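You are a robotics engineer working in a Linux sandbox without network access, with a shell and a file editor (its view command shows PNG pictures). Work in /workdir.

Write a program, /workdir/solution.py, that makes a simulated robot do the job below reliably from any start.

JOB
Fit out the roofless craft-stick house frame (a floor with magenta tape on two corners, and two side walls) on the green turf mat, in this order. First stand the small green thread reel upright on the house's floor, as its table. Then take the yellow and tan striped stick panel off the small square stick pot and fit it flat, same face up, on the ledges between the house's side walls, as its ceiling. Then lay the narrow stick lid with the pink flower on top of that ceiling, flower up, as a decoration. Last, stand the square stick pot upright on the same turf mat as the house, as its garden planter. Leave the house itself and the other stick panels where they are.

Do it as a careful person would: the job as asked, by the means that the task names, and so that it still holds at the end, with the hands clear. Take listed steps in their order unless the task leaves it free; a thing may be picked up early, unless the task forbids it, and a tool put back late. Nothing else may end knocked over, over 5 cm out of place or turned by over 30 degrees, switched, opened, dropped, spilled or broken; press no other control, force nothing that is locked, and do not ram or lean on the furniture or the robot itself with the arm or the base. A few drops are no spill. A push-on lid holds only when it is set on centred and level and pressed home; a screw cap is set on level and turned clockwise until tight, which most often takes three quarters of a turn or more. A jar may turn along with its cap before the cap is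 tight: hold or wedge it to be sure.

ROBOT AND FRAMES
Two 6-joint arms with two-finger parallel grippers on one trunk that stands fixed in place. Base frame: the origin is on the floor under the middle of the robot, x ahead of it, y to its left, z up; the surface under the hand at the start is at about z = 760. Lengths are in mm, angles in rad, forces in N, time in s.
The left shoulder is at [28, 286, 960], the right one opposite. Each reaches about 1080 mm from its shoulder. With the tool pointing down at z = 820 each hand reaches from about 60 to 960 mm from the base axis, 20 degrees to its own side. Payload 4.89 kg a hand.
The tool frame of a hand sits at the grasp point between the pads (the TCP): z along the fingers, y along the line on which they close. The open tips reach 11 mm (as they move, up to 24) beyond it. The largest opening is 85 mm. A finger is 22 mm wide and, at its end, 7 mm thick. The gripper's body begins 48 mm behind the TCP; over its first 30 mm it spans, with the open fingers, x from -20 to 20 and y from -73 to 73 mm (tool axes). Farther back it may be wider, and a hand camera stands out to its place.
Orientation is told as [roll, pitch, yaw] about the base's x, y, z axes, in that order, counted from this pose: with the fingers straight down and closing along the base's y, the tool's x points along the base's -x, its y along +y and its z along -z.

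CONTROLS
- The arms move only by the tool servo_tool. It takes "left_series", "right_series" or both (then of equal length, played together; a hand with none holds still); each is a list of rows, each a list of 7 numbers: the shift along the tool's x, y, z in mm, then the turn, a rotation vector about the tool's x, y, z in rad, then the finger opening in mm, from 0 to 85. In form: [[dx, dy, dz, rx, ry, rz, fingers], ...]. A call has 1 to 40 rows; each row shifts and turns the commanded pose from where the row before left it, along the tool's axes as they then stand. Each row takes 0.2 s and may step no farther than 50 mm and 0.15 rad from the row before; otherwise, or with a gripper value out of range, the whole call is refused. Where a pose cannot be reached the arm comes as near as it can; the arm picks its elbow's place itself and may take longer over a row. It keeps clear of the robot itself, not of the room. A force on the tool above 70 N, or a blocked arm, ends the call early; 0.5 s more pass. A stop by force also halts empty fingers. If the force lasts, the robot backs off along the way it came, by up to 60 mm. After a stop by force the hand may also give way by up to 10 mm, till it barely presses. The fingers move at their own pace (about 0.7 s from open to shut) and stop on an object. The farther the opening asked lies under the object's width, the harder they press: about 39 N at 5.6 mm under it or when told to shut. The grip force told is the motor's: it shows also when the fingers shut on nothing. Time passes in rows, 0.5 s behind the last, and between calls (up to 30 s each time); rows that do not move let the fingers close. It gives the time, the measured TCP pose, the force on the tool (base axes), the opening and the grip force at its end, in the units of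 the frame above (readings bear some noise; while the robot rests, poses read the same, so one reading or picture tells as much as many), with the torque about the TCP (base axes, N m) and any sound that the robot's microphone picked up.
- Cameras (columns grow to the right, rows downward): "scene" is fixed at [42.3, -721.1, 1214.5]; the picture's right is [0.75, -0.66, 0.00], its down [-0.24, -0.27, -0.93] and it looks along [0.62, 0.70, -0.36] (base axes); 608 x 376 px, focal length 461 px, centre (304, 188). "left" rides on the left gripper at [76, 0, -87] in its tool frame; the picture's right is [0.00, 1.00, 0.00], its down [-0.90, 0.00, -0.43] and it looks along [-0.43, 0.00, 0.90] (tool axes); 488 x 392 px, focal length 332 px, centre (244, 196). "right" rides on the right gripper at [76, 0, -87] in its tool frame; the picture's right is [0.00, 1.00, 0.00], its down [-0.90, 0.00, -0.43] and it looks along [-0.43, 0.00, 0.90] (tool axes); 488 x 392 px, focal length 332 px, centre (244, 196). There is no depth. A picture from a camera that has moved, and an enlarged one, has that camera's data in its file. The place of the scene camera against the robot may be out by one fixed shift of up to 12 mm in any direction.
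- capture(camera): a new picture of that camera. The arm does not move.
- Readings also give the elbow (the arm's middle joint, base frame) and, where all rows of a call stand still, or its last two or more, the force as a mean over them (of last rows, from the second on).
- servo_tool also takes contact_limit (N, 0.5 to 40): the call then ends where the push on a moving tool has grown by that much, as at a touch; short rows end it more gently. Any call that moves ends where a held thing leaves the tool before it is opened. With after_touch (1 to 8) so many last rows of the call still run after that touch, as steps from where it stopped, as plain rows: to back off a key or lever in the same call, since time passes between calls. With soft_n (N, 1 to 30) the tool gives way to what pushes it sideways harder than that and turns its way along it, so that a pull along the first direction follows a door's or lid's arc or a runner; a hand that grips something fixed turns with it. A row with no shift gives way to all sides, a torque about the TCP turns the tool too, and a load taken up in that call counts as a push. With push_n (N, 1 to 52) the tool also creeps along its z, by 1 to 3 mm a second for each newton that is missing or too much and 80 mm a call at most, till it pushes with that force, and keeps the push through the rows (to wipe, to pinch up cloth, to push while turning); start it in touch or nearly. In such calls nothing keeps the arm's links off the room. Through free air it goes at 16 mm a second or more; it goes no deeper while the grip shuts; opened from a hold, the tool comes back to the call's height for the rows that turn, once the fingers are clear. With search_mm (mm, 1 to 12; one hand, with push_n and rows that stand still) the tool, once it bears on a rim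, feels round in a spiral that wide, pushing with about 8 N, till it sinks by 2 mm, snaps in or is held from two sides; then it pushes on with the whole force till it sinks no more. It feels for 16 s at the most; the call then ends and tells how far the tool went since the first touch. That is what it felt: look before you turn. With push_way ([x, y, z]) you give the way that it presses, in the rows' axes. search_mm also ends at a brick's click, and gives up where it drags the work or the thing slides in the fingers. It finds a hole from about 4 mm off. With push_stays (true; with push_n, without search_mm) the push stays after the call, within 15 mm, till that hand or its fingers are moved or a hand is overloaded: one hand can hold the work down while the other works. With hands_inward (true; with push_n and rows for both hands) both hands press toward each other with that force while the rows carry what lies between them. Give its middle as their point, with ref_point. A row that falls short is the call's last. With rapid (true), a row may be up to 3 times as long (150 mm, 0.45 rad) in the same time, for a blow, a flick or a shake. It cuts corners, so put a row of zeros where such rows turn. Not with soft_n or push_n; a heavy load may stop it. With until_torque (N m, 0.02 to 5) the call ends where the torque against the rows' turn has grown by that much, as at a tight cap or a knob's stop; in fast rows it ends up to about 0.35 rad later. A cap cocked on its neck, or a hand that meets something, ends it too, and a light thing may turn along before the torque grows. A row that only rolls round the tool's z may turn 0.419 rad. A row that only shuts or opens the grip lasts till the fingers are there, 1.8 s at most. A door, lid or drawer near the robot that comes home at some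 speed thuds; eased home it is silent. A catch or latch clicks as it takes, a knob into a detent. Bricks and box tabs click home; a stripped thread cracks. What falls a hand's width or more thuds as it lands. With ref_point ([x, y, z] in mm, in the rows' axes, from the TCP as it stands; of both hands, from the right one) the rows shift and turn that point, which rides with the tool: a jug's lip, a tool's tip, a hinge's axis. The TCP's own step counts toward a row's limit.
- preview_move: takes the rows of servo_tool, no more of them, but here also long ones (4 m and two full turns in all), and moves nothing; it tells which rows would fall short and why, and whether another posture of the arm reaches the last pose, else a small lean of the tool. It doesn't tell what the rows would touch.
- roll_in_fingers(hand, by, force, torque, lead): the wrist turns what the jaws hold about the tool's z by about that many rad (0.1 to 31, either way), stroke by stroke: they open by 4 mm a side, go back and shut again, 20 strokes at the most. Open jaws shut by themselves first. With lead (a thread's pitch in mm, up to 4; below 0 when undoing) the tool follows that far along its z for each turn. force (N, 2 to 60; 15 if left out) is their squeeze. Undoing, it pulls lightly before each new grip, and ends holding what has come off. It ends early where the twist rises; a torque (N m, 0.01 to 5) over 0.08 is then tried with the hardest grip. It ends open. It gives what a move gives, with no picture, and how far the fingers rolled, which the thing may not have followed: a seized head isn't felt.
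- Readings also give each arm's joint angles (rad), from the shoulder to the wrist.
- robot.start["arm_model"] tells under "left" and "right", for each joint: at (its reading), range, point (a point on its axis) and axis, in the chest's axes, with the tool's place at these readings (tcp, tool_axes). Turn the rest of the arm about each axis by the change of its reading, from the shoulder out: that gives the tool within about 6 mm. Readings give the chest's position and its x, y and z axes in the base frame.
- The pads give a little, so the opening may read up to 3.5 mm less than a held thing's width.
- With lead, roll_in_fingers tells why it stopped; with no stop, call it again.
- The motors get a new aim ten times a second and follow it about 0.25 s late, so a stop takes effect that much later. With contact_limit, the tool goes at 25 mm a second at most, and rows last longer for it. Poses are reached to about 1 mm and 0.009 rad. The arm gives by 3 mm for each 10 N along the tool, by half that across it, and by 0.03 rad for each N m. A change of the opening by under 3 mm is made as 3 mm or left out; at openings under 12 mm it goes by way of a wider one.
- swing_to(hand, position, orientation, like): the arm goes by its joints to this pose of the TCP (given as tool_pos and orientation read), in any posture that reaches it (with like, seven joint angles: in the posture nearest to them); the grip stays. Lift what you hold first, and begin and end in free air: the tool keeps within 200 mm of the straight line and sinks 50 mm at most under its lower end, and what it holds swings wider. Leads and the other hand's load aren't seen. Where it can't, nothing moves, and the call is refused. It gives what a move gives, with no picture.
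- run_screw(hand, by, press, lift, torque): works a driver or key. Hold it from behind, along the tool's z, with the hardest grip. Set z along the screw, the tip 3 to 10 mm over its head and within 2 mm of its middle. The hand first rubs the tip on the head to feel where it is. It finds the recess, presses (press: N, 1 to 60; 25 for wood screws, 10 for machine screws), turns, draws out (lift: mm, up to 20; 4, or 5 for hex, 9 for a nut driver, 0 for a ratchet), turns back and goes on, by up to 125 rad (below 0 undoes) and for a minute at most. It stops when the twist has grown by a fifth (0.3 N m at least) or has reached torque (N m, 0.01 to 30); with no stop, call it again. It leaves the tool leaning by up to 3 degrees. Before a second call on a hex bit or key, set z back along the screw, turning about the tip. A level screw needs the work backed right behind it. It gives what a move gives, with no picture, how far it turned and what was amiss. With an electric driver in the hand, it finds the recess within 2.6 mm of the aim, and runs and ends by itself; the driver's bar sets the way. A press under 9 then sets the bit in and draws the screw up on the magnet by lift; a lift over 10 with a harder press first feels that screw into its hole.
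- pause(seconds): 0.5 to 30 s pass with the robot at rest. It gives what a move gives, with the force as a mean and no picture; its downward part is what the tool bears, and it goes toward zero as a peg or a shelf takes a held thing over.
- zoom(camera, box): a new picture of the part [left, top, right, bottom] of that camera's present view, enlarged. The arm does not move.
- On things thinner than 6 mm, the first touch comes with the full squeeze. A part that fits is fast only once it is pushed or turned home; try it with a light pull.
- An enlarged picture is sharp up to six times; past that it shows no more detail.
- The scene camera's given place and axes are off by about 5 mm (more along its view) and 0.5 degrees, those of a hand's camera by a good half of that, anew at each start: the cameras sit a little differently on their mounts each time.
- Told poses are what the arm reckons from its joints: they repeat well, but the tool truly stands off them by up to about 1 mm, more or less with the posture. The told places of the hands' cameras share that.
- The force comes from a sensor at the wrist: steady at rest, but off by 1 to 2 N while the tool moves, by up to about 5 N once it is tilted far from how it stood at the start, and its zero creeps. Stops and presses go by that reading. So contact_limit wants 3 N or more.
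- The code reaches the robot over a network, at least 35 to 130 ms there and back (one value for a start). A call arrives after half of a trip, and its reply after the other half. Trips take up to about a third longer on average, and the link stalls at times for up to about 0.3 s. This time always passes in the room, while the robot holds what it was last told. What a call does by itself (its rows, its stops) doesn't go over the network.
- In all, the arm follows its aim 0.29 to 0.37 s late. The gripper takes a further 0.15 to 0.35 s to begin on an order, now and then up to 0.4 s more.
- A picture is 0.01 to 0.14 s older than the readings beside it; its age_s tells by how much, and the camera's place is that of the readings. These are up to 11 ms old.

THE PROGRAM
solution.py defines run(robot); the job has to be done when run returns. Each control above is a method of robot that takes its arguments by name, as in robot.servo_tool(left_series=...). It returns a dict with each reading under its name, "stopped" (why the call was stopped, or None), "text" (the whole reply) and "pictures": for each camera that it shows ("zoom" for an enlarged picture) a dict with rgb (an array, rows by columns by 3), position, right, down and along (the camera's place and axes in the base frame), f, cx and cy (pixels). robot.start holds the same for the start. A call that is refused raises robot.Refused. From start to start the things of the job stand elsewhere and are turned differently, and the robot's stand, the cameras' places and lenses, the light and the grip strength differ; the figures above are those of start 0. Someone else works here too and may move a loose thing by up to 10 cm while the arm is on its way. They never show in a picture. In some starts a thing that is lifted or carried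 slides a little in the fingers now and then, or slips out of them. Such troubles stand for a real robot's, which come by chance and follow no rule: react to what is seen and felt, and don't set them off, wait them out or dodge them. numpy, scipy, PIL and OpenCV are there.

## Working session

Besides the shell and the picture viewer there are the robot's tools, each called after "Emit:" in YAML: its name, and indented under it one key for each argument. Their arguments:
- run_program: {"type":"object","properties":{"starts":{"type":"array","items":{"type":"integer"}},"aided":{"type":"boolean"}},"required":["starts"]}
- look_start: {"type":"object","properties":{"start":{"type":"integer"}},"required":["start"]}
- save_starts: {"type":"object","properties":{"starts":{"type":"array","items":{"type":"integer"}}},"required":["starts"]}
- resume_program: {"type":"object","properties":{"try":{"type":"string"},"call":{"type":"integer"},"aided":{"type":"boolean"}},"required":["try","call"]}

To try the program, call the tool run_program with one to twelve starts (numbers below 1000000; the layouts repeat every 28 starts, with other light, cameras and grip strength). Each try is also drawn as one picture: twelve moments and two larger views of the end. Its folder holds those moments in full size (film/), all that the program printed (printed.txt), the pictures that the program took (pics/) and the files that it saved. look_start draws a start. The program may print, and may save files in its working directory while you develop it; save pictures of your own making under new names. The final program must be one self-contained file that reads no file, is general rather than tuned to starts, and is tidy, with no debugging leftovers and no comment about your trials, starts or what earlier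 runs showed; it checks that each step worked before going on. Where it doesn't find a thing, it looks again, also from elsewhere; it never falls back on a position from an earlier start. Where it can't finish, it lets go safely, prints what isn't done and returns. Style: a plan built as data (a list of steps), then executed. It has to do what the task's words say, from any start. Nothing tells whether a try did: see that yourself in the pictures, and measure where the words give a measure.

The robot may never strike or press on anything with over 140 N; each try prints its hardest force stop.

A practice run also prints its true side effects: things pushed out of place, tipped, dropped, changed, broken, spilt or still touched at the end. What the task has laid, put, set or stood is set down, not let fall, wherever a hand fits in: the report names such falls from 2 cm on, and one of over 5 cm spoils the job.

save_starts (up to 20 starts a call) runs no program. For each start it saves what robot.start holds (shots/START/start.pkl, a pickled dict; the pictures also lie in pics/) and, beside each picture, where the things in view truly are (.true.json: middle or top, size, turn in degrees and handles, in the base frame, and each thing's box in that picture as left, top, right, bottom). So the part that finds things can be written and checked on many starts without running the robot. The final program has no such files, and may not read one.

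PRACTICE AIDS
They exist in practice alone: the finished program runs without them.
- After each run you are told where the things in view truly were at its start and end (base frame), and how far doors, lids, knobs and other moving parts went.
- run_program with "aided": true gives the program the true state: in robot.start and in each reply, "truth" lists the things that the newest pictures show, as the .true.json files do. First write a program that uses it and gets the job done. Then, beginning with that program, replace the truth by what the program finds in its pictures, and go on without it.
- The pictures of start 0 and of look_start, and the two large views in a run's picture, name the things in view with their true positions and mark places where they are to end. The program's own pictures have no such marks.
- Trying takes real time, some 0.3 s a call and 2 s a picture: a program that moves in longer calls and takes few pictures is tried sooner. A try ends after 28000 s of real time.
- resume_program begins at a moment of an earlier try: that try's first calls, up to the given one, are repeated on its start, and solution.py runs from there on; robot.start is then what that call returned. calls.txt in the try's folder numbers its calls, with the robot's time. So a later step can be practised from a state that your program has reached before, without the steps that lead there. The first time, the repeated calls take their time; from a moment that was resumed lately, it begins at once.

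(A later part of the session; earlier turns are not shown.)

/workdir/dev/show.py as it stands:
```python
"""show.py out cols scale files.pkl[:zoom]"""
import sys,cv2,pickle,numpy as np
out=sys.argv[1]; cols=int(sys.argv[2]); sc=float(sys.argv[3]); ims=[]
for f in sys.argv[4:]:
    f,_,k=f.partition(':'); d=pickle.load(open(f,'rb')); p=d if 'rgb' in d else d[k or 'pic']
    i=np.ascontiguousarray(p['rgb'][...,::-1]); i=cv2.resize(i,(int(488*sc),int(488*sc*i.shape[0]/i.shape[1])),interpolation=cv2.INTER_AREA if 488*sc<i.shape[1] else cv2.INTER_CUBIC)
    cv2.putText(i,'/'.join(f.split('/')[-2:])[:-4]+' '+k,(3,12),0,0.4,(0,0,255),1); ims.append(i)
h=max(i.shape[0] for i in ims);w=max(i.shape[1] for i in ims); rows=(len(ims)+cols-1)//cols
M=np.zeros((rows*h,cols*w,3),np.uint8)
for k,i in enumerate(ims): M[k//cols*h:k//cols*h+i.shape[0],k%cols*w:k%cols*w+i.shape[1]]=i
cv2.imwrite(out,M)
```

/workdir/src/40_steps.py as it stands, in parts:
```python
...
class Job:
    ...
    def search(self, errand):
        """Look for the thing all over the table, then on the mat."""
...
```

Emit:
run_program:
  starts: [0,1,8,9,10,11,13,14,15,16,18,19]
  aided: true

```text
start 0: the program ran to its end; ended at 310 s after 174 calls; force stops 0; side effects: none; picture: runs/020_start0/film.png
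truly, at the start (base frame, mm): green thread reel middle [475.0, -159.0, 770.0], turned 108.0 degrees; house frame floor top [845.0, -12.0, 857.0], turned -86.0 degrees; striped stick panel middle [552.0, 130.0, 807.0], turned -90.0 degrees; house frame ledges top [845.0, -12.0, 928.0], turned -86.0 degrees; flower lid middle [361.0, -237.0, 773.0], turned 131.0 degrees; top of the striped panel top [552.0, 130.0, 809.0], turned -90.0 degrees; square stick pot middle [551.0, 130.0, 783.0], turned -90.0 degrees; green turf mat middle [828.0, -37.0, 833.0], turned -90.0 degrees; roof panel middle [922.0, -241.0, 895.0], turned -109.0 degrees; white tape liner middle [735.0, -343.0, 832.0], its own corners [[741.0, -319.0, 831.0], [699.0, -392.0, 829.0], [718.0, -377.0, 831.0], [777.0, -305.0, 837.0]], 100% lying open; white tape liner middle [787.0, -268.0, 838.0], its own corners [[787.0, -234.0, 837.0], [770.0, -296.0, 836.0], [792.0, -279.0, 838.0], [793.0, -232.0, 838.0]], 100% lying open; white tape liner middle [771.0, -309.0, 834.0], its own corners [[741.0, -272.0, 834.0], [791.0, -351.0, 830.0], [801.0, -346.0, 833.0], [764.0, -284.0, 839.0]], 100% lying open; craft stick middle [805.0, -252.0, 840.0], turned -168.0 degrees; craft stick middle [802.0, -241.0, 838.0], turned -81.0 degrees; craft stick middle [795.0, -291.0, 831.0], turned -40.0 degrees; craft stick middle [818.0, -263.0, 838.0], turned -137.0 degrees
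truly, at the end (base frame, mm): green thread reel middle [823.0, -13.0, 867.0], turned 163.0 degrees; house frame floor top [845.0, -12.0, 857.0], turned -86.0 degrees; striped stick panel middle [845.0, -13.0, 930.0], turned -86.0 degrees; house frame ledges top [845.0, -12.0, 928.0], turned -86.0 degrees; flower lid middle [814.0, -14.0, 945.0], turned 23.0 degrees; top of the striped panel top [845.0, -13.0, 932.0], turned -86.0 degrees; square stick pot middle [551.0, 130.0, 783.0], turned -90.0 degrees; green turf mat middle [828.0, -37.0, 833.0], turned -90.0 degrees; roof panel middle [922.0, -241.0, 895.0], turned -109.0 degrees; purple tape piece middle [469.0, -701.0, 764.0], turned -95.0 degrees; wood chip middle [610.0, -670.0, 761.0], turned -70.0 degrees; wood chip middle [575.0, -705.0, 761.0], turned -140.0 degrees; purple tape piece middle [471.0, -727.0, 764.0], turned -86.0 degrees; tape board middle [500.0, -740.0, 761.0], turned -90.0 degrees; round jute trivet middle [712.0, -542.0, 763.0], turned -90.0 degrees; purple tape piece middle [468.0, -753.0, 764.0], turned -92.0 degrees
truly, parts that move: bead box lid turns from 0 (shut) to 150 (open) degrees: -0 at the start, -0 to -0 on the way, -0 at the end
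Could not lay the lid on the ceiling: the right hand did not get where it was sent (stopped in row 9 (right hand): the held thing left the tool; the c
Could not lay the lid on the ceiling: the lid is not to be seen the right way up
Could not lay the lid on the ceiling: the lid is not to be seen the right way up
Could not lay the lid on the ceiling: the lid is not to be seen the right way up
Could not lay the lid on the ceiling: the lid is not to be seen the right way up
Not done: lay the lid on the ceiling; stand the pot on the turf mat

start 1: the program ran to its end; ended at 193 s after 105 calls; force stops 0; side effects: none; picture: runs/020_start1/film.png
truly, at the start (base frame, mm): green thread reel middle [594.0, 3.0, 770.0], turned -73.0 degrees; house frame floor top [895.0, 38.0, 857.0], turned -86.0 degrees; striped stick panel middle [602.0, 180.0, 807.0], turned -90.0 degrees; house frame ledges top [895.0, 38.0, 928.0], turned -86.0 degrees; flower lid middle [481.0, -343.0, 773.0], turned 27.0 degrees; top of the striped panel top [602.0, 180.0, 809.0], turned -90.0 degrees; square stick pot middle [601.0, 180.0, 783.0], turned -90.0 degrees; green turf mat middle [878.0, 13.0, 833.0], turned -90.0 degrees; roof panel middle [972.0, -191.0, 895.0], turned -109.0 degrees; braided stick pot middle [854.0, 393.0, 887.0], turned -90.0 degrees; pen stand with a star middle [759.0, 342.0, 802.0], turned -114.0 degrees; pink-lined stick pot middle [915.0, 373.0, 883.0], turned -90.0 degrees; olive lattice basket middle [890.0, 345.0, 857.0], turned -122.0 degrees; maroon bottle cap middle [600.0, -80.0, 766.0], turned -90.0 degrees; pink tin middle [842.0, 540.0, 830.0], turned -90.0 degrees; small brown stand middle [894.0, 337.0, 797.0],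 turned -122.0 degrees
truly, at the end (base frame, mm): green thread reel middle [872.0, 36.0, 867.0], turned -64.0 degrees; house frame floor top [895.0, 38.0, 857.0], turned -86.0 degrees; striped stick panel middle [894.0, 37.0, 930.0], turned -86.0 degrees; house frame ledges top [895.0, 38.0, 928.0], turned -86.0 degrees; flower lid middle [895.0, 31.0, 945.0], turned 9.0 degrees; top of the striped panel top [894.0, 37.0, 932.0], turned -86.0 degrees; square stick pot middle [791.0, 122.0, 860.0], turned -92.0 degrees; green turf mat middle [878.0, 13.0, 833.0], turned -90.0 degrees; roof panel middle [972.0, -191.0, 895.0], turned -109.0 degrees; purple tape piece middle [519.0, -651.0, 764.0], turned -95.0 degrees; purple tape piece middle [521.0, -677.0, 764.0], turned -86.0 degrees; tape board middle [550.0, -690.0, 761.0], turned -90.0 degrees; purple tape piece middle [518.0, -703.0, 764.0], turned -92.0 degrees; wood chip middle [625.0, -655.0, 761.0], turned -140.0 degrees; wood chip middle [660.0, -620.0, 761.0], turned -70.0 degrees; purple tape piece middle [520.0, -729.0, 764.0], turned -83.0 degrees
truly, parts that move: bead box lid turns from 0 (shut) to 150 (open) degrees: -0 at the start, -0 to -0 on the way, -0 at the end
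All four things are in their places.

start 8: the program ran to its end; ended at 186 s after 105 calls; force stops 0; side effects: none; picture: runs/020_start8/film.png
truly, at the start (base frame, mm): green thread reel middle [453.0, 46.0, 770.0], turned -178.0 degrees; house frame floor top [845.0, 38.0, 857.0], turned -86.0 degrees; striped stick panel middle [552.0, 180.0, 807.0], turned -90.0 degrees; house frame ledges top [845.0, 38.0, 928.0], turned -86.0 degrees; flower lid middle [535.0, -340.0, 773.0], turned 37.0 degrees; top of the striped panel top [552.0, 180.0, 809.0], turned -90.0 degrees; square stick pot middle [551.0, 180.0, 783.0], turned -90.0 degrees; green turf mat middle [828.0, 13.0, 833.0], turned -90.0 degrees; roof panel middle [922.0, -191.0, 895.0], turned -109.0 degrees; wood chip middle [710.0, -20.0, 838.0], turned -115.0 degrees; maroon bottle cap middle [550.0, -80.0, 766.0], turned -90.0 degrees; white tape liner middle [735.0, -293.0, 832.0], its own corners [[741.0, -269.0, 831.0], [699.0, -342.0, 829.0], [718.0, -327.0, 831.0], [777.0, -255.0, 837.0]], 100% lying open; white tape liner middle [787.0, -218.0, 838.0], its own corners [[787.0, -184.0, 837.0], [770.0, -246.0, 836.0], [792.0, -229.0, 838.0], [793.0, -182.0, 838.0]], 100% lying open; white tape liner middle [771.0, -259.0, 834.0], its own corners [[741.0, -222.0, 834.0], [791.0, -301.0, 830.0], [801.0, -296.0, 833.0], [765.0, -234.0, 839.0]], 100% lying open; craft stick middle [802.0, -191.0, 838.0], turned -81.0 degrees; craft stick middle [810.0, -114.0, 841.0], turned -132.0 degrees
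truly, at the end (base frame, mm): green thread reel middle [825.0, 36.0, 867.0], turned -123.0 degrees; house frame floor top [845.0, 38.0, 857.0], turned -86.0 degrees; striped stick panel middle [846.0, 39.0, 930.0], turned -85.0 degrees; house frame ledges top [845.0, 38.0, 928.0], turned -86.0 degrees; flower lid middle [847.0, 34.0, 945.0], turned 10.0 degrees; top of the striped panel top [846.0, 39.0, 932.0], turned -85.0 degrees; square stick pot middle [744.0, 126.0, 860.0], turned -94.0 degrees; green turf mat middle [828.0, 13.0, 833.0], turned -90.0 degrees; roof panel middle [922.0, -191.0, 895.0], turned -109.0 degrees; purple tape piece middle [469.0, -651.0, 764.0], turned -95.0 degrees; purple tape piece middle [471.0, -677.0, 764.0], turned -86.0 degrees; wood chip middle [610.0, -620.0, 761.0], turned -70.0 degrees; wood chip middle [575.0, -655.0, 761.0], turned -140.0 degrees; tape board middle [500.0, -690.0, 761.0], turned -90.0 degrees; purple tape piece middle [468.0, -703.0, 764.0], turned -92.0 degrees; purple tape piece middle [470.0, -729.0, 764.0], turned -83.0 degrees
truly, parts that move: bead box lid turns from 0 (shut) to 150 (open) degrees: -0 at the start, -0 to -0 on the way, -0 at the end
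All four things are in their places.

start 9: the program ran to its end; ended at 224 s after 124 calls; force stops 0; side effects: none; picture: runs/020_start9/film.png
truly, at the start (base frame, mm): green thread reel middle [405.0, -43.0, 770.0], turned -43.0 degrees; house frame floor top [895.0, 38.0, 857.0], turned -86.0 degrees; striped stick panel middle [602.0, 180.0, 807.0], turned -90.0 degrees; house frame ledges top [895.0, 38.0, 928.0], turned -86.0 degrees; flower lid middle [568.0, -273.0, 773.0], turned 143.0 degrees; top of the striped panel top [602.0, 180.0, 809.0], turned -90.0 degrees; square stick pot middle [601.0, 180.0, 783.0], turned -90.0 degrees; green turf mat middle [878.0, 13.0, 833.0], turned -90.0 degrees; roof panel middle [972.0, -191.0, 895.0], turned -109.0 degrees; white tape liner middle [785.0, -293.0, 832.0], its own corners [[791.0, -269.0, 831.0], [749.0, -342.0, 829.0], [768.0, -327.0, 831.0], [827.0, -255.0, 837.0]], 100% lying open; bead box lid middle [856.0, -331.0, 857.0], turned to -0.0 degrees (shut 0.0, open 150.0); white tape liner middle [821.0, -259.0, 834.0], its own corners [[791.0, -222.0, 834.0], [841.0, -301.0, 830.0], [851.0, -296.0, 833.0], [815.0, -234.0, 839.0]], 100% lying open; white tape liner middle [838.0, -294.0, 831.0], its own corners [[834.0, -286.0, 831.0], [816.0, -312.0, 831.0], [865.0, -292.0, 832.0], [866.0, -282.0, 830.0]], 100% lying open; clear bead box middle [856.0, -331.0, 842.0], turned -140.0 degrees; white tape liner middle [837.0, -218.0, 838.0], its own corners [[837.0, -184.0, 837.0], [820.0, -246.0, 836.0], [842.0, -229.0, 838.0], [843.0, -182.0, 838.0]], 100% lying open; craft stick middle [845.0, -241.0, 831.0], turned -40.0 degrees
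truly, at the end (base frame, mm): green thread reel middle [873.0, 36.0, 867.0], turned 20.0 degrees; house frame floor top [895.0, 38.0, 857.0], turned -86.0 degrees; striped stick panel middle [895.0, 39.0, 930.0], turned -85.0 degrees; house frame ledges top [895.0, 38.0, 928.0], turned -86.0 degrees; flower lid middle [897.0, 35.0, 945.0], turned 10.0 degrees; top of the striped panel top [895.0, 39.0, 932.0], turned -85.0 degrees; square stick pot middle [793.0, 128.0, 860.0], turned -93.0 degrees; green turf mat middle [878.0, 13.0, 833.0], turned -90.0 degrees; roof panel middle [972.0, -191.0, 895.0], turned -109.0 degrees; purple tape piece middle [519.0, -651.0, 764.0], turned -95.0 degrees; purple tape piece middle [521.0, -677.0, 764.0], turned -86.0 degrees; tape board middle [550.0, -690.0, 761.0], turned -90.0 degrees; purple tape piece middle [518.0, -703.0, 764.0], turned -92.0 degrees; wood chip middle [660.0, -620.0, 761.0], turned -70.0 degrees; purple tape piece middle [520.0, -729.0, 764.0], turned -83.0 degrees; round jute trivet middle [762.0, -492.0, 763.0], turned -90.0 degrees
truly, parts that move: bead box lid turns from 0 (shut) to 150 (open) degrees: -0 at the start, -0 to -0 on the way, -0 at the end
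Could not stand the reel on the house's floor: the reel is no longer where it was seen
All four things are in their places.

start 10: the program ran to its end; ended at 242 s after 123 calls; force stops 0; side effects: none; picture: runs/020_start10/film.png
truly, at the start (base frame, mm): green thread reel middle [477.0, -83.0, 770.0], turned 178.0 degrees; house frame floor top [945.0, 38.0, 857.0], turned -86.0 degrees; striped stick panel middle [652.0, 180.0, 807.0], turned -90.0 degrees; house frame ledges top [945.0, 38.0, 928.0], turned -86.0 degrees; flower lid middle [563.0, -141.0, 773.0], turned -113.0 degrees; top of the striped panel top [652.0, 180.0, 809.0], turned -90.0 degrees; square stick pot middle [651.0, 180.0, 783.0], turned -90.0 degrees; green turf mat middle [928.0, 13.0, 833.0], turned -90.0 degrees; roof panel middle [1022.0, -191.0, 895.0], turned -109.0 degrees; maroon bottle cap middle [650.0, -80.0, 766.0], turned -90.0 degrees; white tape liner middle [835.0, -293.0, 832.0], its own corners [[841.0, -269.0, 831.0], [799.0, -342.0, 829.0], [818.0, -327.0, 831.0], [877.0, -255.0, 837.0]], 100% lying open; white tape liner middle [871.0, -259.0, 834.0], its own corners [[841.0, -222.0, 834.0], [891.0, -301.0, 830.0], [901.0, -296.0, 833.0], [865.0, -234.0, 839.0]], 100% lying open
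truly, at the end (base frame, mm): green thread reel middle [925.0, 37.0, 867.0], turned -95.0 degrees; house frame floor top [945.0, 38.0, 857.0], turned -86.0 degrees; striped stick panel middle [945.0, 39.0, 930.0], turned -85.0 degrees; house frame ledges top [945.0, 38.0, 928.0], turned -86.0 degrees; flower lid middle [946.0, 34.0, 945.0], turned 10.0 degrees; top of the striped panel top [945.0, 39.0, 932.0], turned -85.0 degrees; square stick pot middle [841.0, 126.0, 860.0], turned -93.0 degrees; green turf mat middle [928.0, 13.0, 833.0], turned -90.0 degrees; roof panel middle [1022.0, -191.0, 895.0], turned -109.0 degrees; purple tape piece middle [569.0, -651.0, 764.0], turned -95.0 degrees; purple tape piece middle [571.0, -677.0, 764.0], turned -86.0 degrees; purple tape piece middle [568.0, -703.0, 764.0], turned -92.0 degrees; tape board middle [600.0, -690.0, 761.0], turned -90.0 degrees; purple tape piece middle [570.0, -729.0, 764.0], turned -83.0 degrees; wood chip middle [710.0, -620.0, 761.0], turned -70.0 degrees; wood chip middle [465.0, -775.0, 761.0], turned -30.0 degrees
truly, parts that move: bead box lid turns from 0 (shut) to 150 (open) degrees: -0 at the start, -0 to -0 on the way, -0 at the end
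Could not stand the reel on the house's floor: the reel is no longer where it was seen
All four things are in their places.

start 11: the program ran to its end; ended at 207 s after 107 calls; force stops 0; side effects: none; picture: runs/020_start11/film.png
truly, at the start (base frame, mm): green thread reel middle [491.0, -88.0, 770.0], turned 145.0 degrees; house frame floor top [945.0, 38.0, 857.0], turned -86.0 degrees; striped stick panel middle [652.0, 180.0, 807.0], turned -90.0 degrees; flower lid middle [672.0, -294.0, 773.0], turned 171.0 degrees; top of the striped panel top [652.0, 180.0, 809.0], turned -90.0 degrees; square stick pot middle [651.0, 180.0, 783.0], turned -90.0 degrees; green turf mat middle [928.0, 13.0, 833.0], turned -90.0 degrees; roof panel middle [1022.0, -191.0, 895.0], turned -109.0 degrees; white tape liner middle [835.0, -293.0, 832.0], its own corners [[841.0, -269.0, 831.0], [799.0, -342.0, 829.0], [818.0, -327.0, 831.0], [877.0, -255.0, 837.0]], 100% lying open; white tape liner middle [871.0, -259.0, 834.0], its own corners [[841.0, -222.0, 834.0], [891.0, -301.0, 830.0], [901.0, -296.0, 833.0], [865.0, -234.0, 839.0]], 100% lying open; bead box lid middle [906.0, -331.0, 857.0], turned to -0.0 degrees (shut 0.0, open 150.0); white tape liner middle [887.0, -218.0, 838.0], its own corners [[887.0, -184.0, 837.0], [870.0, -246.0, 836.0], [892.0, -229.0, 838.0], [893.0, -182.0, 838.0]], 100% lying open; white tape liner middle [888.0, -294.0, 831.0], its own corners [[884.0, -286.0, 831.0], [866.0, -312.0, 831.0], [915.0, -292.0, 832.0], [916.0, -282.0, 830.0]], 100% lying open; craft stick middle [895.0, -241.0, 831.0], turned -40.0 degrees; clear bead box middle [906.0, -331.0, 842.0], turned -140.0 degrees; maroon bottle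 cap middle [650.0, -80.0, 766.0], turned -90.0 degrees
truly, at the end (base frame, mm): green thread reel middle [925.0, 36.0, 867.0], turned -110.0 degrees; house frame floor top [945.0, 38.0, 857.0], turned -86.0 degrees; striped stick panel middle [944.0, 39.0, 930.0], turned -85.0 degrees; flower lid middle [945.0, 35.0, 945.0], turned 10.0 degrees; top of the striped panel top [944.0, 39.0, 932.0], turned -85.0 degrees; square stick pot middle [840.0, 125.0, 860.0], turned -92.0 degrees; green turf mat middle [928.0, 13.0, 833.0], turned -90.0 degrees; roof panel middle [1022.0, -191.0, 895.0], turned -109.0 degrees; purple tape piece middle [569.0, -651.0, 764.0], turned -95.0 degrees; purple tape piece middle [571.0, -677.0, 764.0], turned -86.0 degrees; purple tape piece middle [568.0, -703.0, 764.0], turned -92.0 degrees; tape board middle [600.0, -690.0, 761.0], turned -90.0 degrees; purple tape piece middle [570.0, -729.0, 764.0], turned -83.0 degrees; wood chip middle [710.0, -620.0, 761.0], turned -70.0 degrees; wood chip middle [465.0, -775.0, 761.0], turned -30.0 degrees; craft stick middle [545.0, -815.0, 761.0], turned -52.0 degrees
truly, parts that move: bead box lid turns from 0 (shut) to 150 (open) degrees: -0 at the start, -0 to -0 on the way, -0 at the end
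All four things are in their places.

start 13: the program ran to its end; ended at 202 s after 115 calls; force stops 0; side effects: none; picture: runs/020_start13/film.png
truly, at the start (base frame, mm): green thread reel middle [451.0, 147.0, 770.0], turned 82.0 degrees; house frame floor top [895.0, 38.0, 857.0], turned -86.0 degrees; striped stick panel middle [602.0, 180.0, 807.0], turned -90.0 degrees; house frame ledges top [895.0, 38.0, 928.0], turned -86.0 degrees; flower lid middle [498.0, -361.0, 773.0], turned 44.0 degrees; top of the striped panel top [602.0, 180.0, 809.0], turned -90.0 degrees; square stick pot middle [601.0, 180.0, 783.0], turned -90.0 degrees; green turf mat middle [878.0, 13.0, 833.0], turned -90.0 degrees; roof panel middle [972.0, -191.0, 895.0], turned -109.0 degrees; maroon bottle cap middle [600.0, -80.0, 766.0], turned -90.0 degrees; white tape liner middle [785.0, -293.0, 832.0], its own corners [[791.0, -269.0, 831.0], [749.0, -342.0, 829.0], [768.0, -327.0, 831.0], [827.0, -255.0, 837.0]], 100% lying open; pen stand with a star middle [759.0, 342.0, 802.0], turned -114.0 degrees; wood chip middle [760.0, -20.0, 838.0], turned -115.0 degrees; braided stick pot middle [854.0, 393.0, 887.0], turned -90.0 degrees; white tape liner middle [821.0, -259.0, 834.0], its own corners [[791.0, -222.0, 834.0], [841.0, -301.0, 830.0], [851.0, -296.0, 833.0], [815.0, -234.0, 839.0]], 100% lying open; white tape liner middle [837.0, -218.0, 838.0], its own corners [[837.0, -184.0, 837.0], [820.0, -246.0, 836.0], [842.0, -229.0, 838.0], [843.0, -182.0, 838.0]], 100% lying open
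truly, at the end (base frame, mm): green thread reel middle [873.0, 36.0, 867.0], turned 137.0 degrees; house frame floor top [895.0, 38.0, 857.0], turned -86.0 degrees; striped stick panel middle [892.0, 37.0, 930.0], turned -86.0 degrees; house frame ledges top [895.0, 38.0, 928.0], turned -86.0 degrees; flower lid middle [893.0, 35.0, 945.0], turned 12.0 degrees; top of the striped panel top [892.0, 37.0, 932.0], turned -86.0 degrees; square stick pot middle [791.0, 125.0, 860.0], turned -93.0 degrees; green turf mat middle [878.0, 13.0, 833.0], turned -90.0 degrees; roof panel middle [972.0, -191.0, 895.0], turned -109.0 degrees; purple tape piece middle [519.0, -651.0, 764.0], turned -95.0 degrees; purple tape piece middle [521.0, -677.0, 764.0], turned -86.0 degrees; tape board middle [550.0, -690.0, 761.0], turned -90.0 degrees; purple tape piece middle [518.0, -703.0, 764.0], turned -92.0 degrees; wood chip middle [625.0, -655.0, 761.0], turned -140.0 degrees; wood chip middle [660.0, -620.0, 761.0], turned -70.0 degrees; purple tape piece middle [520.0, -729.0, 764.0], turned -83.0 degrees
truly, parts that move: bead box lid turns from 0 (shut) to 150 (open) degrees: -0 at the start, -0 to -0 on the way, -0 at the end
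All four things are in their places.

start 14: the program ran to its end; ended at 189 s after 104 calls; force stops 0; side effects: none; picture: runs/020_start14/film.png
truly, at the start (base frame, mm): green thread reel middle [485.0, 240.0, 770.0], turned -4.0 degrees; house frame floor top [895.0, 38.0, 857.0], turned -86.0 degrees; striped stick panel middle [602.0, 180.0, 807.0], turned -90.0 degrees; house frame ledges top [895.0, 38.0, 928.0], turned -86.0 degrees; flower lid middle [418.0, -330.0, 773.0], turned -162.0 degrees; top of the striped panel top [602.0, 180.0, 809.0], turned -90.0 degrees; square stick pot middle [601.0, 180.0, 783.0], turned -90.0 degrees; green turf mat middle [878.0, 13.0, 833.0], turned -90.0 degrees; roof panel middle [972.0, -191.0, 895.0], turned -109.0 degrees; maroon bottle cap middle [600.0, -80.0, 766.0], turned -90.0 degrees; pen stand with a star middle [759.0, 342.0, 802.0], turned -114.0 degrees; braided stick pot middle [854.0, 393.0, 887.0], turned -90.0 degrees; white tape liner middle [785.0, -293.0, 832.0], its own corners [[791.0, -269.0, 831.0], [749.0, -342.0, 829.0], [768.0, -327.0, 831.0], [827.0, -255.0, 837.0]], 100% lying open; wood chip middle [760.0, -20.0, 838.0], turned -115.0 degrees; olive lattice basket middle [890.0, 345.0, 857.0], turned -122.0 degrees; white tape liner middle [821.0, -259.0, 834.0], its own corners [[791.0, -222.0, 834.0], [841.0, -301.0, 830.0], [851.0, -296.0, 833.0], [815.0, -234.0, 839.0]], 100% lying open
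truly, at the end (base frame, mm): green thread reel middle [874.0, 36.0, 867.0], turned 11.0 degrees; house frame floor top [895.0, 38.0, 857.0], turned -86.0 degrees; striped stick panel middle [894.0, 38.0, 930.0], turned -85.0 degrees; house frame ledges top [895.0, 38.0, 928.0], turned -86.0 degrees; flower lid middle [896.0, 35.0, 945.0], turned 10.0 degrees; top of the striped panel top [894.0, 38.0, 932.0], turned -85.0 degrees; square stick pot middle [793.0, 122.0, 860.0], turned -94.0 degrees; green turf mat middle [878.0, 13.0, 833.0], turned -90.0 degrees; roof panel middle [972.0, -191.0, 895.0], turned -109.0 degrees; purple tape piece middle [519.0, -651.0, 764.0], turned -95.0 degrees; purple tape piece middle [521.0, -677.0, 764.0], turned -86.0 degrees; tape board middle [550.0, -690.0, 761.0], turned -90.0 degrees; purple tape piece middle [518.0, -703.0, 764.0], turned -92.0 degrees; wood chip middle [625.0, -655.0, 761.0], turned -140.0 degrees; wood chip middle [660.0, -620.0, 761.0], turned -70.0 degrees; purple tape piece middle [520.0, -729.0, 764.0], turned -83.0 degrees
truly, parts that move: bead box lid turns from 0 (shut) to 150 (open) degrees: -0 at the start, -0 to -0 on the way, -0 at the end
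All four things are in their places.

start 15: the program ran to its end; ended at 185 s after 105 calls; force stops 0; side effects: none; picture: runs/020_start15/film.png
truly, at the start (base frame, mm): green thread reel middle [483.0, 57.0, 770.0], turned -179.0 degrees; striped stick panel middle [552.0, 180.0, 807.0], turned -90.0 degrees; house frame ledges top [845.0, 38.0, 928.0], turned -86.0 degrees; flower lid middle [448.0, -264.0, 773.0], turned -72.0 degrees; top of the striped panel top [552.0, 180.0, 809.0], turned -90.0 degrees; square stick pot middle [551.0, 180.0, 783.0], turned -90.0 degrees; green turf mat middle [828.0, 13.0, 833.0], turned -90.0 degrees; roof panel middle [922.0, -191.0, 895.0], turned -109.0 degrees; white tape liner middle [735.0, -293.0, 832.0], its own corners [[741.0, -269.0, 831.0], [699.0, -342.0, 829.0], [718.0, -327.0, 831.0], [777.0, -255.0, 837.0]], 100% lying open; white tape liner middle [771.0, -259.0, 834.0], its own corners [[741.0, -222.0, 834.0], [791.0, -301.0, 830.0], [801.0, -296.0, 833.0], [765.0, -234.0, 839.0]], 100% lying open; white tape liner middle [787.0, -218.0, 838.0], its own corners [[787.0, -184.0, 837.0], [770.0, -246.0, 836.0], [792.0, -229.0, 838.0], [793.0, -182.0, 838.0]], 100% lying open; craft stick middle [795.0, -241.0, 831.0], turned -40.0 degrees; craft stick middle [802.0, -191.0, 838.0], turned -81.0 degrees; craft stick middle [805.0, -202.0, 840.0], turned -168.0 degrees; white tape liner middle [788.0, -294.0, 831.0], its own corners [[784.0, -286.0, 831.0], [766.0, -312.0, 831.0], [815.0, -292.0, 832.0], [816.0, -282.0, 830.0]], 100% lying open; white tape liner middle [802.0, -268.0, 830.0], its own corners [[796.0, -266.0, 830.0], [800.0, -273.0, 830.0], [807.0, -271.0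, 830.0], [806.0, -263.0, 830.0]], 100% lying open
truly, at the end (base frame, mm): green thread reel middle [823.0, 37.0, 867.0], turned -155.0 degrees; striped stick panel middle [846.0, 37.0, 930.0], turned -86.0 degrees; house frame ledges top [845.0, 38.0, 928.0], turned -86.0 degrees; flower lid middle [848.0, 36.0, 945.0], turned 11.0 degrees; top of the striped panel top [846.0, 37.0, 932.0], turned -86.0 degrees; square stick pot middle [742.0, 127.0, 860.0], turned -93.0 degrees; green turf mat middle [828.0, 13.0, 833.0], turned -90.0 degrees; roof panel middle [922.0, -191.0, 895.0], turned -109.0 degrees; purple tape piece middle [469.0, -651.0, 764.0], turned -95.0 degrees; purple tape piece middle [471.0, -677.0, 764.0], turned -86.0 degrees; wood chip middle [610.0, -620.0, 761.0], turned -70.0 degrees; wood chip middle [575.0, -655.0, 761.0], turned -140.0 degrees; tape board middle [500.0, -690.0, 761.0], turned -90.0 degrees; purple tape piece middle [468.0, -703.0, 764.0], turned -92.0 degrees; purple tape piece middle [470.0, -729.0, 764.0], turned -83.0 degrees; round jute trivet middle [712.0, -492.0, 763.0], turned -90.0 degrees
truly, parts that move: bead box lid turns from 0 (shut) to 150 (open) degrees: -0 at the start, -0 to -0 on the way, -0 at the end
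All four things are in their places.

start 16: the program ran to its end; ended at 227 s after 123 calls; force stops 0; side effects: none; picture: runs/020_start16/film.png
truly, at the start (base frame, mm): green thread reel middle [494.0, 170.0, 770.0], turned -147.0 degrees; house frame floor top [895.0, 38.0, 857.0], turned -86.0 degrees; striped stick panel middle [602.0, 180.0, 807.0], turned -90.0 degrees; house frame ledges top [895.0, 38.0, 928.0], turned -86.0 degrees; flower lid middle [603.0, -365.0, 773.0], turned 87.0 degrees; top of the striped panel top [602.0, 180.0, 809.0], turned -90.0 degrees; square stick pot middle [601.0, 180.0, 783.0], turned -90.0 degrees; green turf mat middle [878.0, 13.0, 833.0], turned -90.0 degrees; roof panel middle [972.0, -191.0, 895.0], turned -109.0 degrees; maroon bottle cap middle [600.0, -80.0, 766.0], turned -90.0 degrees; white tape liner middle [785.0, -293.0, 832.0], its own corners [[791.0, -269.0, 831.0], [749.0, -342.0, 829.0], [768.0, -327.0, 831.0], [827.0, -255.0, 837.0]], 100% lying open; white tape liner middle [837.0, -218.0, 838.0], its own corners [[837.0, -184.0, 837.0], [820.0, -246.0, 836.0], [842.0, -229.0, 838.0], [843.0, -182.0, 838.0]], 100% lying open; white tape liner middle [821.0, -259.0, 834.0], its own corners [[791.0, -222.0, 834.0], [841.0, -301.0, 830.0], [851.0, -296.0, 833.0], [815.0, -234.0, 839.0]], 100% lying open; craft stick middle [860.0, -114.0, 841.0], turned -132.0 degrees; craft stick middle [852.0, -191.0, 838.0], turned -81.0 degrees; craft stick middle [855.0, -202.0, 840.0], turned -168.0 degrees
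truly, at the end (base frame, mm): green thread reel middle [873.0, 36.0, 867.0], turned -129.0 degrees; house frame floor top [895.0, 38.0, 857.0], turned -86.0 degrees; striped stick panel middle [894.0, 39.0, 930.0], turned -85.0 degrees; house frame ledges top [895.0, 38.0, 928.0], turned -86.0 degrees; flower lid middle [894.0, 36.0, 945.0], turned 11.0 degrees; top of the striped panel top [894.0, 39.0, 932.0], turned -85.0 degrees; square stick pot middle [791.0, 125.0, 860.0], turned -94.0 degrees; green turf mat middle [878.0, 13.0, 833.0], turned -90.0 degrees; roof panel middle [972.0, -191.0, 895.0], turned -109.0 degrees; purple tape piece middle [519.0, -651.0, 764.0], turned -95.0 degrees; purple tape piece middle [521.0, -677.0, 764.0], turned -86.0 degrees; tape board middle [550.0, -690.0, 761.0], turned -90.0 degrees; purple tape piece middle [518.0, -703.0, 764.0], turned -92.0 degrees; wood chip middle [660.0, -620.0, 761.0], turned -70.0 degrees; purple tape piece middle [520.0, -729.0, 764.0], turned -83.0 degrees; round jute trivet middle [762.0, -492.0, 763.0], turned -90.0 degrees
truly, parts that move: bead box lid turns from 0 (shut) to 150 (open) degrees: -0 at the start, -0 to -0 on the way, -0 at the end
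Could not stand the reel on the house's floor: the left hand did not get where it was sent (stopped in row 5 (left hand): the held thing left the tool
All four things are in their places.

start 18: the program ran to its end; ended at 214 s after 110 calls; force stops 0; side effects: none; picture: runs/020_start18/film.png
truly, at the start (base frame, mm): green thread reel middle [519.0, -135.0, 770.0], turned 72.0 degrees; house frame floor top [895.0, -12.0, 857.0], turned -86.0 degrees; striped stick panel middle [602.0, 130.0, 807.0], turned -90.0 degrees; house frame ledges top [895.0, -12.0, 928.0], turned -86.0 degrees; flower lid middle [564.0, -257.0, 773.0], turned -93.0 degrees; top of the striped panel top [602.0, 130.0, 809.0], turned -90.0 degrees; square stick pot middle [601.0, 130.0, 783.0], turned -90.0 degrees; green turf mat middle [878.0, -37.0, 833.0], turned -90.0 degrees; roof panel middle [972.0, -241.0, 895.0], turned -109.0 degrees; maroon bottle cap middle [600.0, -130.0, 766.0], turned -90.0 degrees; braided stick pot middle [854.0, 343.0, 887.0], turned -90.0 degrees; pen stand with a star middle [759.0, 292.0, 802.0], turned -114.0 degrees; white tape liner middle [785.0, -343.0, 832.0], its own corners [[791.0, -319.0, 831.0], [749.0, -392.0, 829.0], [768.0, -377.0, 831.0], [827.0, -305.0, 837.0]], 100% lying open; white tape liner middle [821.0, -309.0, 834.0], its own corners [[791.0, -272.0, 834.0], [841.0, -351.0, 830.0], [851.0, -346.0, 833.0], [814.0, -284.0, 839.0]], 100% lying open; olive lattice basket middle [890.0, 295.0, 857.0], turned -122.0 degrees; pink-lined stick pot middle [915.0, 323.0, 883.0], turned -90.0 degrees
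truly, at the end (base frame, mm): green thread reel middle [873.0, -14.0, 867.0], turned 117.0 degrees; house frame floor top [895.0, -12.0, 857.0], turned -86.0 degrees; striped stick panel middle [895.0, -12.0, 930.0], turned -85.0 degrees; house frame ledges top [895.0, -12.0, 928.0], turned -86.0 degrees; flower lid middle [896.0, -14.0, 945.0], turned 11.0 degrees; top of the striped panel top [895.0, -12.0, 932.0], turned -85.0 degrees; square stick pot middle [790.0, 77.0, 860.0], turned -92.0 degrees; green turf mat middle [878.0, -37.0, 833.0], turned -90.0 degrees; roof panel middle [972.0, -241.0, 895.0], turned -109.0 degrees; purple tape piece middle [519.0, -701.0, 764.0], turned -95.0 degrees; purple tape piece middle [521.0, -727.0, 764.0], turned -86.0 degrees; tape board middle [550.0, -740.0, 761.0], turned -90.0 degrees; wood chip middle [660.0, -670.0, 761.0], turned -70.0 degrees; wood chip middle [625.0, -705.0, 761.0], turned -140.0 degrees; purple tape piece middle [518.0, -753.0, 764.0], turned -92.0 degrees; purple tape piece middle [520.0, -779.0, 764.0], turned -83.0 degrees
truly, parts that move: bead box lid turns from 0 (shut) to 150 (open) degrees: -0 at the start, -0 to -0 on the way, -0 at the end
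All four things are in their places.

start 19: the program ran to its end; ended at 190 s after 105 calls; force stops 0; side effects: none; picture: runs/020_start19/film.png
truly, at the start (base frame, mm): green thread reel middle [530.0, 233.0, 770.0], turned 8.0 degrees; house frame floor top [895.0, 38.0, 857.0], turned -86.0 degrees; striped stick panel middle [602.0, 180.0, 807.0], turned -90.0 degrees; house frame ledges top [895.0, 38.0, 928.0], turned -86.0 degrees; flower lid middle [536.0, -271.0, 773.0], turned -41.0 degrees; top of the striped panel top [602.0, 180.0, 809.0], turned -90.0 degrees; square stick pot middle [601.0, 180.0, 783.0], turned -90.0 degrees; green turf mat middle [878.0, 13.0, 833.0], turned -90.0 degrees; roof panel middle [972.0, -191.0, 895.0], turned -109.0 degrees; maroon bottle cap middle [600.0, -80.0, 766.0], turned -90.0 degrees; white tape liner middle [785.0, -293.0, 832.0], its own corners [[791.0, -269.0, 831.0], [749.0, -342.0, 829.0], [768.0, -327.0, 831.0], [827.0, -255.0, 837.0]], 100% lying open; white tape liner middle [837.0, -218.0, 838.0], its own corners [[837.0, -184.0, 837.0], [820.0, -246.0, 836.0], [842.0, -229.0, 838.0], [843.0, -182.0, 838.0]], 100% lying open; craft stick middle [860.0, -114.0, 841.0], turned -132.0 degrees; white tape liner middle [821.0, -259.0, 834.0], its own corners [[791.0, -222.0, 834.0], [841.0, -301.0, 830.0], [851.0, -296.0, 833.0], [815.0, -234.0, 839.0]], 100% lying open; craft stick middle [852.0, -191.0, 838.0], turned -81.0 degrees; wide tape roll middle [885.0, -103.0, 865.0], turned -90.0 degrees
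truly, at the end (base frame, mm): green thread reel middle [875.0, 37.0, 867.0], turned 22.0 degrees; house frame floor top [895.0, 38.0, 857.0], turned -86.0 degrees; striped stick panel middle [896.0, 38.0, 930.0], turned -85.0 degrees; house frame ledges top [895.0, 38.0, 928.0], turned -86.0 degrees; flower lid middle [897.0, 33.0, 945.0], turned 10.0 degrees; top of the striped panel top [896.0, 38.0, 932.0], turned -85.0 degrees; square stick pot middle [793.0, 124.0, 860.0], turned -92.0 degrees; green turf mat middle [878.0, 13.0, 833.0], turned -90.0 degrees; roof panel middle [972.0, -191.0, 895.0], turned -109.0 degrees; purple tape piece middle [519.0, -651.0, 764.0], turned -95.0 degrees; purple tape piece middle [521.0, -677.0, 764.0], turned -86.0 degrees; tape board middle [550.0, -690.0, 761.0], turned -90.0 degrees; purple tape piece middle [518.0, -703.0, 764.0], turned -92.0 degrees; wood chip middle [660.0, -620.0, 761.0], turned -70.0 degrees; purple tape piece middle [520.0, -729.0, 764.0], turned -83.0 degrees; round jute trivet middle [762.0, -492.0, 763.0], turned -90.0 degrees
truly, parts that move: bead box lid turns from 0 (shut) to 150 (open) degrees: -0 at the start, -0 to -0 on the way, -0 at the end
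All four things are in their places.
```

```bash
cd /workdir && echo 0; grep -A14 -B7 "STOP" runs/020_start0/log.txt | cut -c1-250 | head -30; echo 16; grep -A4 -B3 "STOP" runs/020_start16/log.txt | cut -c1-290; echo 9; grep -B4 -A6 "no longer" runs/020_start9/log.txt | cut -c1-150; echo; python3 - <<'E'
import glob,re,numpy as np
for f in sorted(glob.glob('runs/020_*/log.txt')):
    D={}
    for l in open(f):
        m=re.search(r'carry (\w+) .* g (\S+) in tool \[(.*?)\] tilt (\d+)',l)
        if m: D.setdefault(m[1],[]).append([*map(float,m[3].split()),float(m[4]),float(m[2])])
    print(f[5:-8],' '.join(f"{k} {np.abs(np.array(v)[:,:3]-v[0][:3]).max(0).round().astype(int)} t{int(v[-1][3])} g{int(v[-1][4])}" for k,v in D.items()))
E
```

```text
0
[ 77 116.2] v24 lid [0.88, 0.88] [ 367.9 -293.5  760. ] 125 err [ 0.3 -0.4  0. ] -0.1 tilt 0
[ 77 116.2] v24 lid [0.88] [ 367.9 -293.5  760. ] 125 err [ 0.3 -0.4  0. ] -0.1 tilt 0
[ 78 118.1] lower True [ 384.9 -318.7  782.9] [-0.3, 0.8, 1.3]
[ 79 121.8] grasp 40.8 [ 385.4 -319.   784.9]
[ 80 123.3] carry lid [ 384.9 -318.5  809.1] w 40.8 g 23.8 in tool [28.3  2.8 20.1] tilt 0
[ 81 128.6] carry lid [ 385.1 -318.8  989.7] w 40.8 g 23.6 in tool [27.4  3.1 19.5] tilt 0
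[ 82 136.0] carry lid [684.3 -23.7 989.7] w 40.0 g 20.5 in tool [28.3  4.8 19.7] tilt 6
[ 83 138.4] STOP servo_tool stopped in row 9 (right hand): the held thing left the tool; the commanded pose is now the measured one [802.4, -15.2, 980.2] [1.2, 1.2, -1.5] 44.4 []
Could not lay the lid on the ceiling: the right hand did not get where it was sent (stopped in row 9 (right hand): the held thing left the tool; the commanded pose is now the measured one)
[ 84 140.0] wait ('reel', [823.0, -13.0, 867.0], 163.0, 0) ('lid', [814.0, -14.0, 945.0], 23.0, 0) ('panel', [845.0, -13.0, 930.0], -86.0, 0) ('pot', [551.0, 130.0, 783.0], -90.0, 0)
[ 87 150.9] v25 lid [0.11, 0.7] [812.7  -9.9 935.6] 16 err [-0.1  1.2  3.6] -0.7 tilt 0
[ 89 152.6] v26 lid [0.06, 0.72] [812.8 -11.  935.6] 16 err [0.  0.1 3.6] -1.2 tilt 0
[ 91 156.3] v27 lid [0.01, 0.89] [813.5 -10.3 935.6] 17 err [0.7 0.8 3.6] -0.1 tilt 0
[ 93 158.1] v28 lid [0.16, 0.71] [812.4 -11.7 935.6] 16 err [-0.3 -0.6  3.6] -0.7 tilt 0
[ 93 158.1] in_place False
[ 96 165.6] overview right 0.65 [ 76.8  -1.2 -86.9]
[ 98 167.3] overview right 0.65 [ 76.8  -1.2 -86.9]
[100 173.3] swing left [ 500.  540. 1080.]
[102 176.7] overview left 0.65 [ 77.5  -0.1 -88.7]
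[104 178.4] overview left 0.65 [ 77.5  -0.1 -88.7]
Could not lay the lid on the ceiling: the lid is not to be seen the right way up
[110 194.2] v34 lid [0.14, 0.67] [812.8 -10.  935.6] 16 err [0.  1.1 3.6] -0.7 tilt 0
16
[ 22  30.3] v09 reel [0.93] [494.2 171.3 760. ] 0 err [0.2 1.3 0. ] 0.0 tilt 0
[ 23  32.7] grasp 31.6 [481.2 176.4 782.5]
[ 24  34.2] carry reel [464.1 182.4 801.3] w 31.6 g 23.6 in tool [-4.4  1.6 18.3] tilt 0
[ 25  35.8] STOP servo_tool stopped in row 5 (left hand): the held thing left the tool; the commanded pose is now the measured one [464.0, 182.4, 837.1] [2.8, 3.4, -2.7] 0.0 []
Could not stand the reel on the house's floor: the left hand did not get where it was sent (stopped in row 5 (left hand): the held thing left the tool; the commanded pose is now the measured one)
[ 26  37.4] wait ('reel', [480.0, 175.0, 770.0], -153.0, 0) ('lid', [603.0, -365.0, 773.0], 87.0, 0) ('panel', [602.0, 180.0, 807.0], -90.0, 2) ('pot', [601.0, 180.0, 783.0], -90.0, 0)
[ 30  47.2] swing left [ 500.  540. 1080.]
[ 32  49.9] overview left 0.73 [ 77.2  -1.2 -87.8]
9
[ 20  29.5] v08 reel [0.94] [407.9 -41.9 760. ] 0 err [-17.1  -4.9   0. ] 0.0 tilt 0
[ 22  31.4] v09 reel [0.0, None] NONE
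[ 23  33.1] choose left -100 [0] crowd 5.5 goal [872.6  36.8 857.9] house err [-1.5  0.5  0.9] 0.3 tilt None
[ 27  36.5] v10 reel [0.0, None] NONE
Could not stand the reel on the house's floor: the reel is no longer where it was seen
[ 31  47.5] swing left [ 500.  540. 1080.]
[ 33  50.0] overview left 0.74 [ 77.7   1.2 -86.6]
[ 33  50.0] v11 reel [0.73] [494.3 -15.6 760. ] 0 err [1.3 0.4 0. ] 0.0 tilt 0
[ 33  50.0] choose left -60 [0] crowd 1.2 goal [872.6  36.8 857.9] house err [-1.5  0.5  0.9] 0.3 tilt None
[ 35  56.4] swing left [ 500.  540. 1080.]
[ 38  61.8] v12 reel [0.81, 0.81] [493.1 -15.3 760. ] 0 err [0.1 0.7 0. ] 0.0 tilt 0

020_start0 reel [0 0 0] t0 g38 panel [0 0 1] t0 g32 lid [1 2 1] t6 g20
020_start1 reel [0 0 0] t1 g33 panel [1 0 3] t0 g26 lid [2 2 0] t5 g19 pot [1 0 0] t0 g32
020_start10 reel [0 1 1] t0 g34 panel [1 1 1] t0 g28 lid [1 2 1] t2 g20 pot [1 0 0] t0 g34
020_start11 reel [1 1 1] t0 g41 panel [1 1 1] t0 g35 lid [2 1 1] t0 g23 pot [0 1 1] t0 g40
020_start13 reel [1 1 0] t0 g42 panel [0 1 1] t0 g36 lid [1 0 1] t0 g22 pot [1 0 0] t1 g41
020_start14 reel [0 0 1] t0 g29 panel [0 1 0] t0 g23 lid [1 0 1] t0 g16 pot [1 1 0] t1 g29
020_start15 reel [1 0 1] t0 g39 panel [1 0 1] t0 g32 lid [0 0 0] t0 g18 pot [1 1 1] t0 g37
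020_start16 reel [1 1 1] t0 g24 panel [1 1 8] t1 g17 lid [0 0 1] t0 g21 pot [0 1 1] t0 g23
020_start18 reel [0 1 0] t1 g30 panel [0 0 0] t0 g24 lid [1 1 1] t0 g17 pot [0 1 1] t0 g30
020_start19 reel [0 1 1] t0 g35 panel [1 1 1] t0 g29 lid [0 1 0] t0 g21 pot [1 1 0] t0 g35
020_start8 reel [0 1 1] t0 g33 panel [1 1 1] t0 g27 lid [0 1 1] t0 g21 pot [0 1 1] t0 g33
020_start9 reel [0 0 0] t0 g31 panel [1 1 1] t0 g25 lid [1 1 1] t1 g18 pot [0 0 0] t0 g30
```

```bash
cd /workdir && grep -h "carry panel\|watch\|lower" runs/020_start16/log.txt | cut -c1-140; grep -h "carry lid" runs/020_start1/log.txt runs/020_start10/log.txt | cut -c1-140;  grep -h "carry panel\|watch" runs/020_start1/log.txt | cut -c1-140; python3 dev/show.py /tmp/a.png 3 1 runs/020_start0/v25.pkl runs/020_start0/v27.pkl runs/016_start12/v31.pkl
```

```text
[ 47  81.6] lower True [860.1  37.3 879.8] [2.2, 4.8, -2.1]
[ 64 110.9] carry panel [536.2 181.2 858.5] w 1.9 g 17.5 in tool [-2.5 -1.4 68.5] tilt 12
[ 65 114.3] carry panel [535.8 180.8 949.6] w 1.9 g 17.9 in tool [-3.2 -1.4 68.9] tilt 12
[ 66 117.5] carry panel [693.7  23.4 948.8] w 1.9 g 17.7 in tool [-3.4 -2.6 75.3] tilt 1
[ 67 117.5] watch hold [-75.3   2.   -0.8] 0.1 in house [-125.5   -2.    88.7]
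[ 68 118.8] carry panel [683.9  24.7 949.2] w 1.9 g 17.8 in tool [-2.8 -2.8 76.1] tilt 1
[ 69 121.5] carry panel [818.9  36.2 950.2] w 1.9 g 18.0 in tool [-3.2 -2.8 75.1] tilt 1
[ 70 121.5] watch hold [-75.3   1.6  -0.7] 0.3 in house [ 0.3  1.  90. ]
[ 71 122.8] carry panel [818.3  35.3 942.2] w 1.9 g 17.8 in tool [-3.  -2.8 75.7] tilt 1
[ 72 125.7] lower True [818.   35.2 929.8] [2.1, 5.5, -3.9]
[ 73 125.7] watch hold [-75.3   1.3  -0.7] 0.7 in house [-0.7  0.6 69.7]
[ 87 147.7] lower True [ 594.7 -395.   782.4] [0.4, 0.9, 0.7]
[ 93 172.7] lower True [862.6  37.2 956.1] [0.6, -0.1, 1.1]
[117 217.8] lower True [785.6 130.1 876.6] [1.0, 1.7, 0.3]
[ 70 115.9] carry lid [ 450.3 -350.9  808. ] w 40.8 g 18.9 in tool [27.6  3.3 18.8] tilt 0
[ 71 121.3] carry lid [ 450.4 -351.   986.2] w 40.3 g 19.4 in tool [28.1  4.5 19. ] tilt 6
[ 73 132.1] carry lid [732.7  25.9 986.3] w 40.0 g 19.2 in tool [29.2  4.5 18.5] tilt 5
[ 74 134.6] carry lid [862.5  35.8 976.6] w 40.0 g 19.2 in tool [28.3  5.3 18.6] tilt 5
[ 89 168.9] carry lid [ 583.  -111.9  808. ] w 40.9 g 21.6 in tool [27.7  2.9 26. ] tilt 0
[ 90 174.4] carry lid [ 582.6 -111.3  988.3] w 40.5 g 20.2 in tool [27.9  3.7 25.3] tilt 2
[ 91 178.6] carry lid [779.7  24.7 988.3] w 40.5 g 20.1 in tool [28.6  4.6 26.1] tilt 2
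[ 92 181.2] carry lid [908.7  35.1 977.5] w 40.5 g 20.7 in tool [27.9  4.  25.6] tilt 2
[ 45  76.2] carry panel [535.3 178.6 859. ] w 2.1 g 26.4 in tool [ 0.5 -1.2 69.6] tilt 12
[ 46  79.3] carry panel [535.2 178.5 947.5] w 2.1 g 26.7 in tool [-0.4 -0.9 68.6] tilt 12
[ 47  82.5] carry panel [691.6  21.7 947.3] w 2.1 g 26.6 in tool [-0.4 -1.5 72.6] tilt 0
[ 48  82.5] watch hold [-71.4  -1.2  -1.1] 1.0 in house [-130.8   -0.2   89.9]
[ 49  83.7] carry panel [686.6  20.  947. ] w 2.1 g 26.5 in tool [ 0.  -1.  72.7] tilt 0
[ 50  86.4] carry panel [821.9  31.1 947.9] w 2.1 g 26.8 in tool [-0.  -0.9 72.4] tilt 0
[ 51  86.4] watch hold [-73.9  -1.2  -1. ] 1.2 in house [ 2.3 -0.1 90.3]
[ 52  87.6] carry panel [821.7  31.2 939.5] w 2.1 g 26.8 in tool [-0.1 -1.7 72.6] tilt 0
[ 54  90.1] watch hold [-76.4  -0.8  -1.1] 1.1 in house [ 4.4 -0.2 73.2]
```

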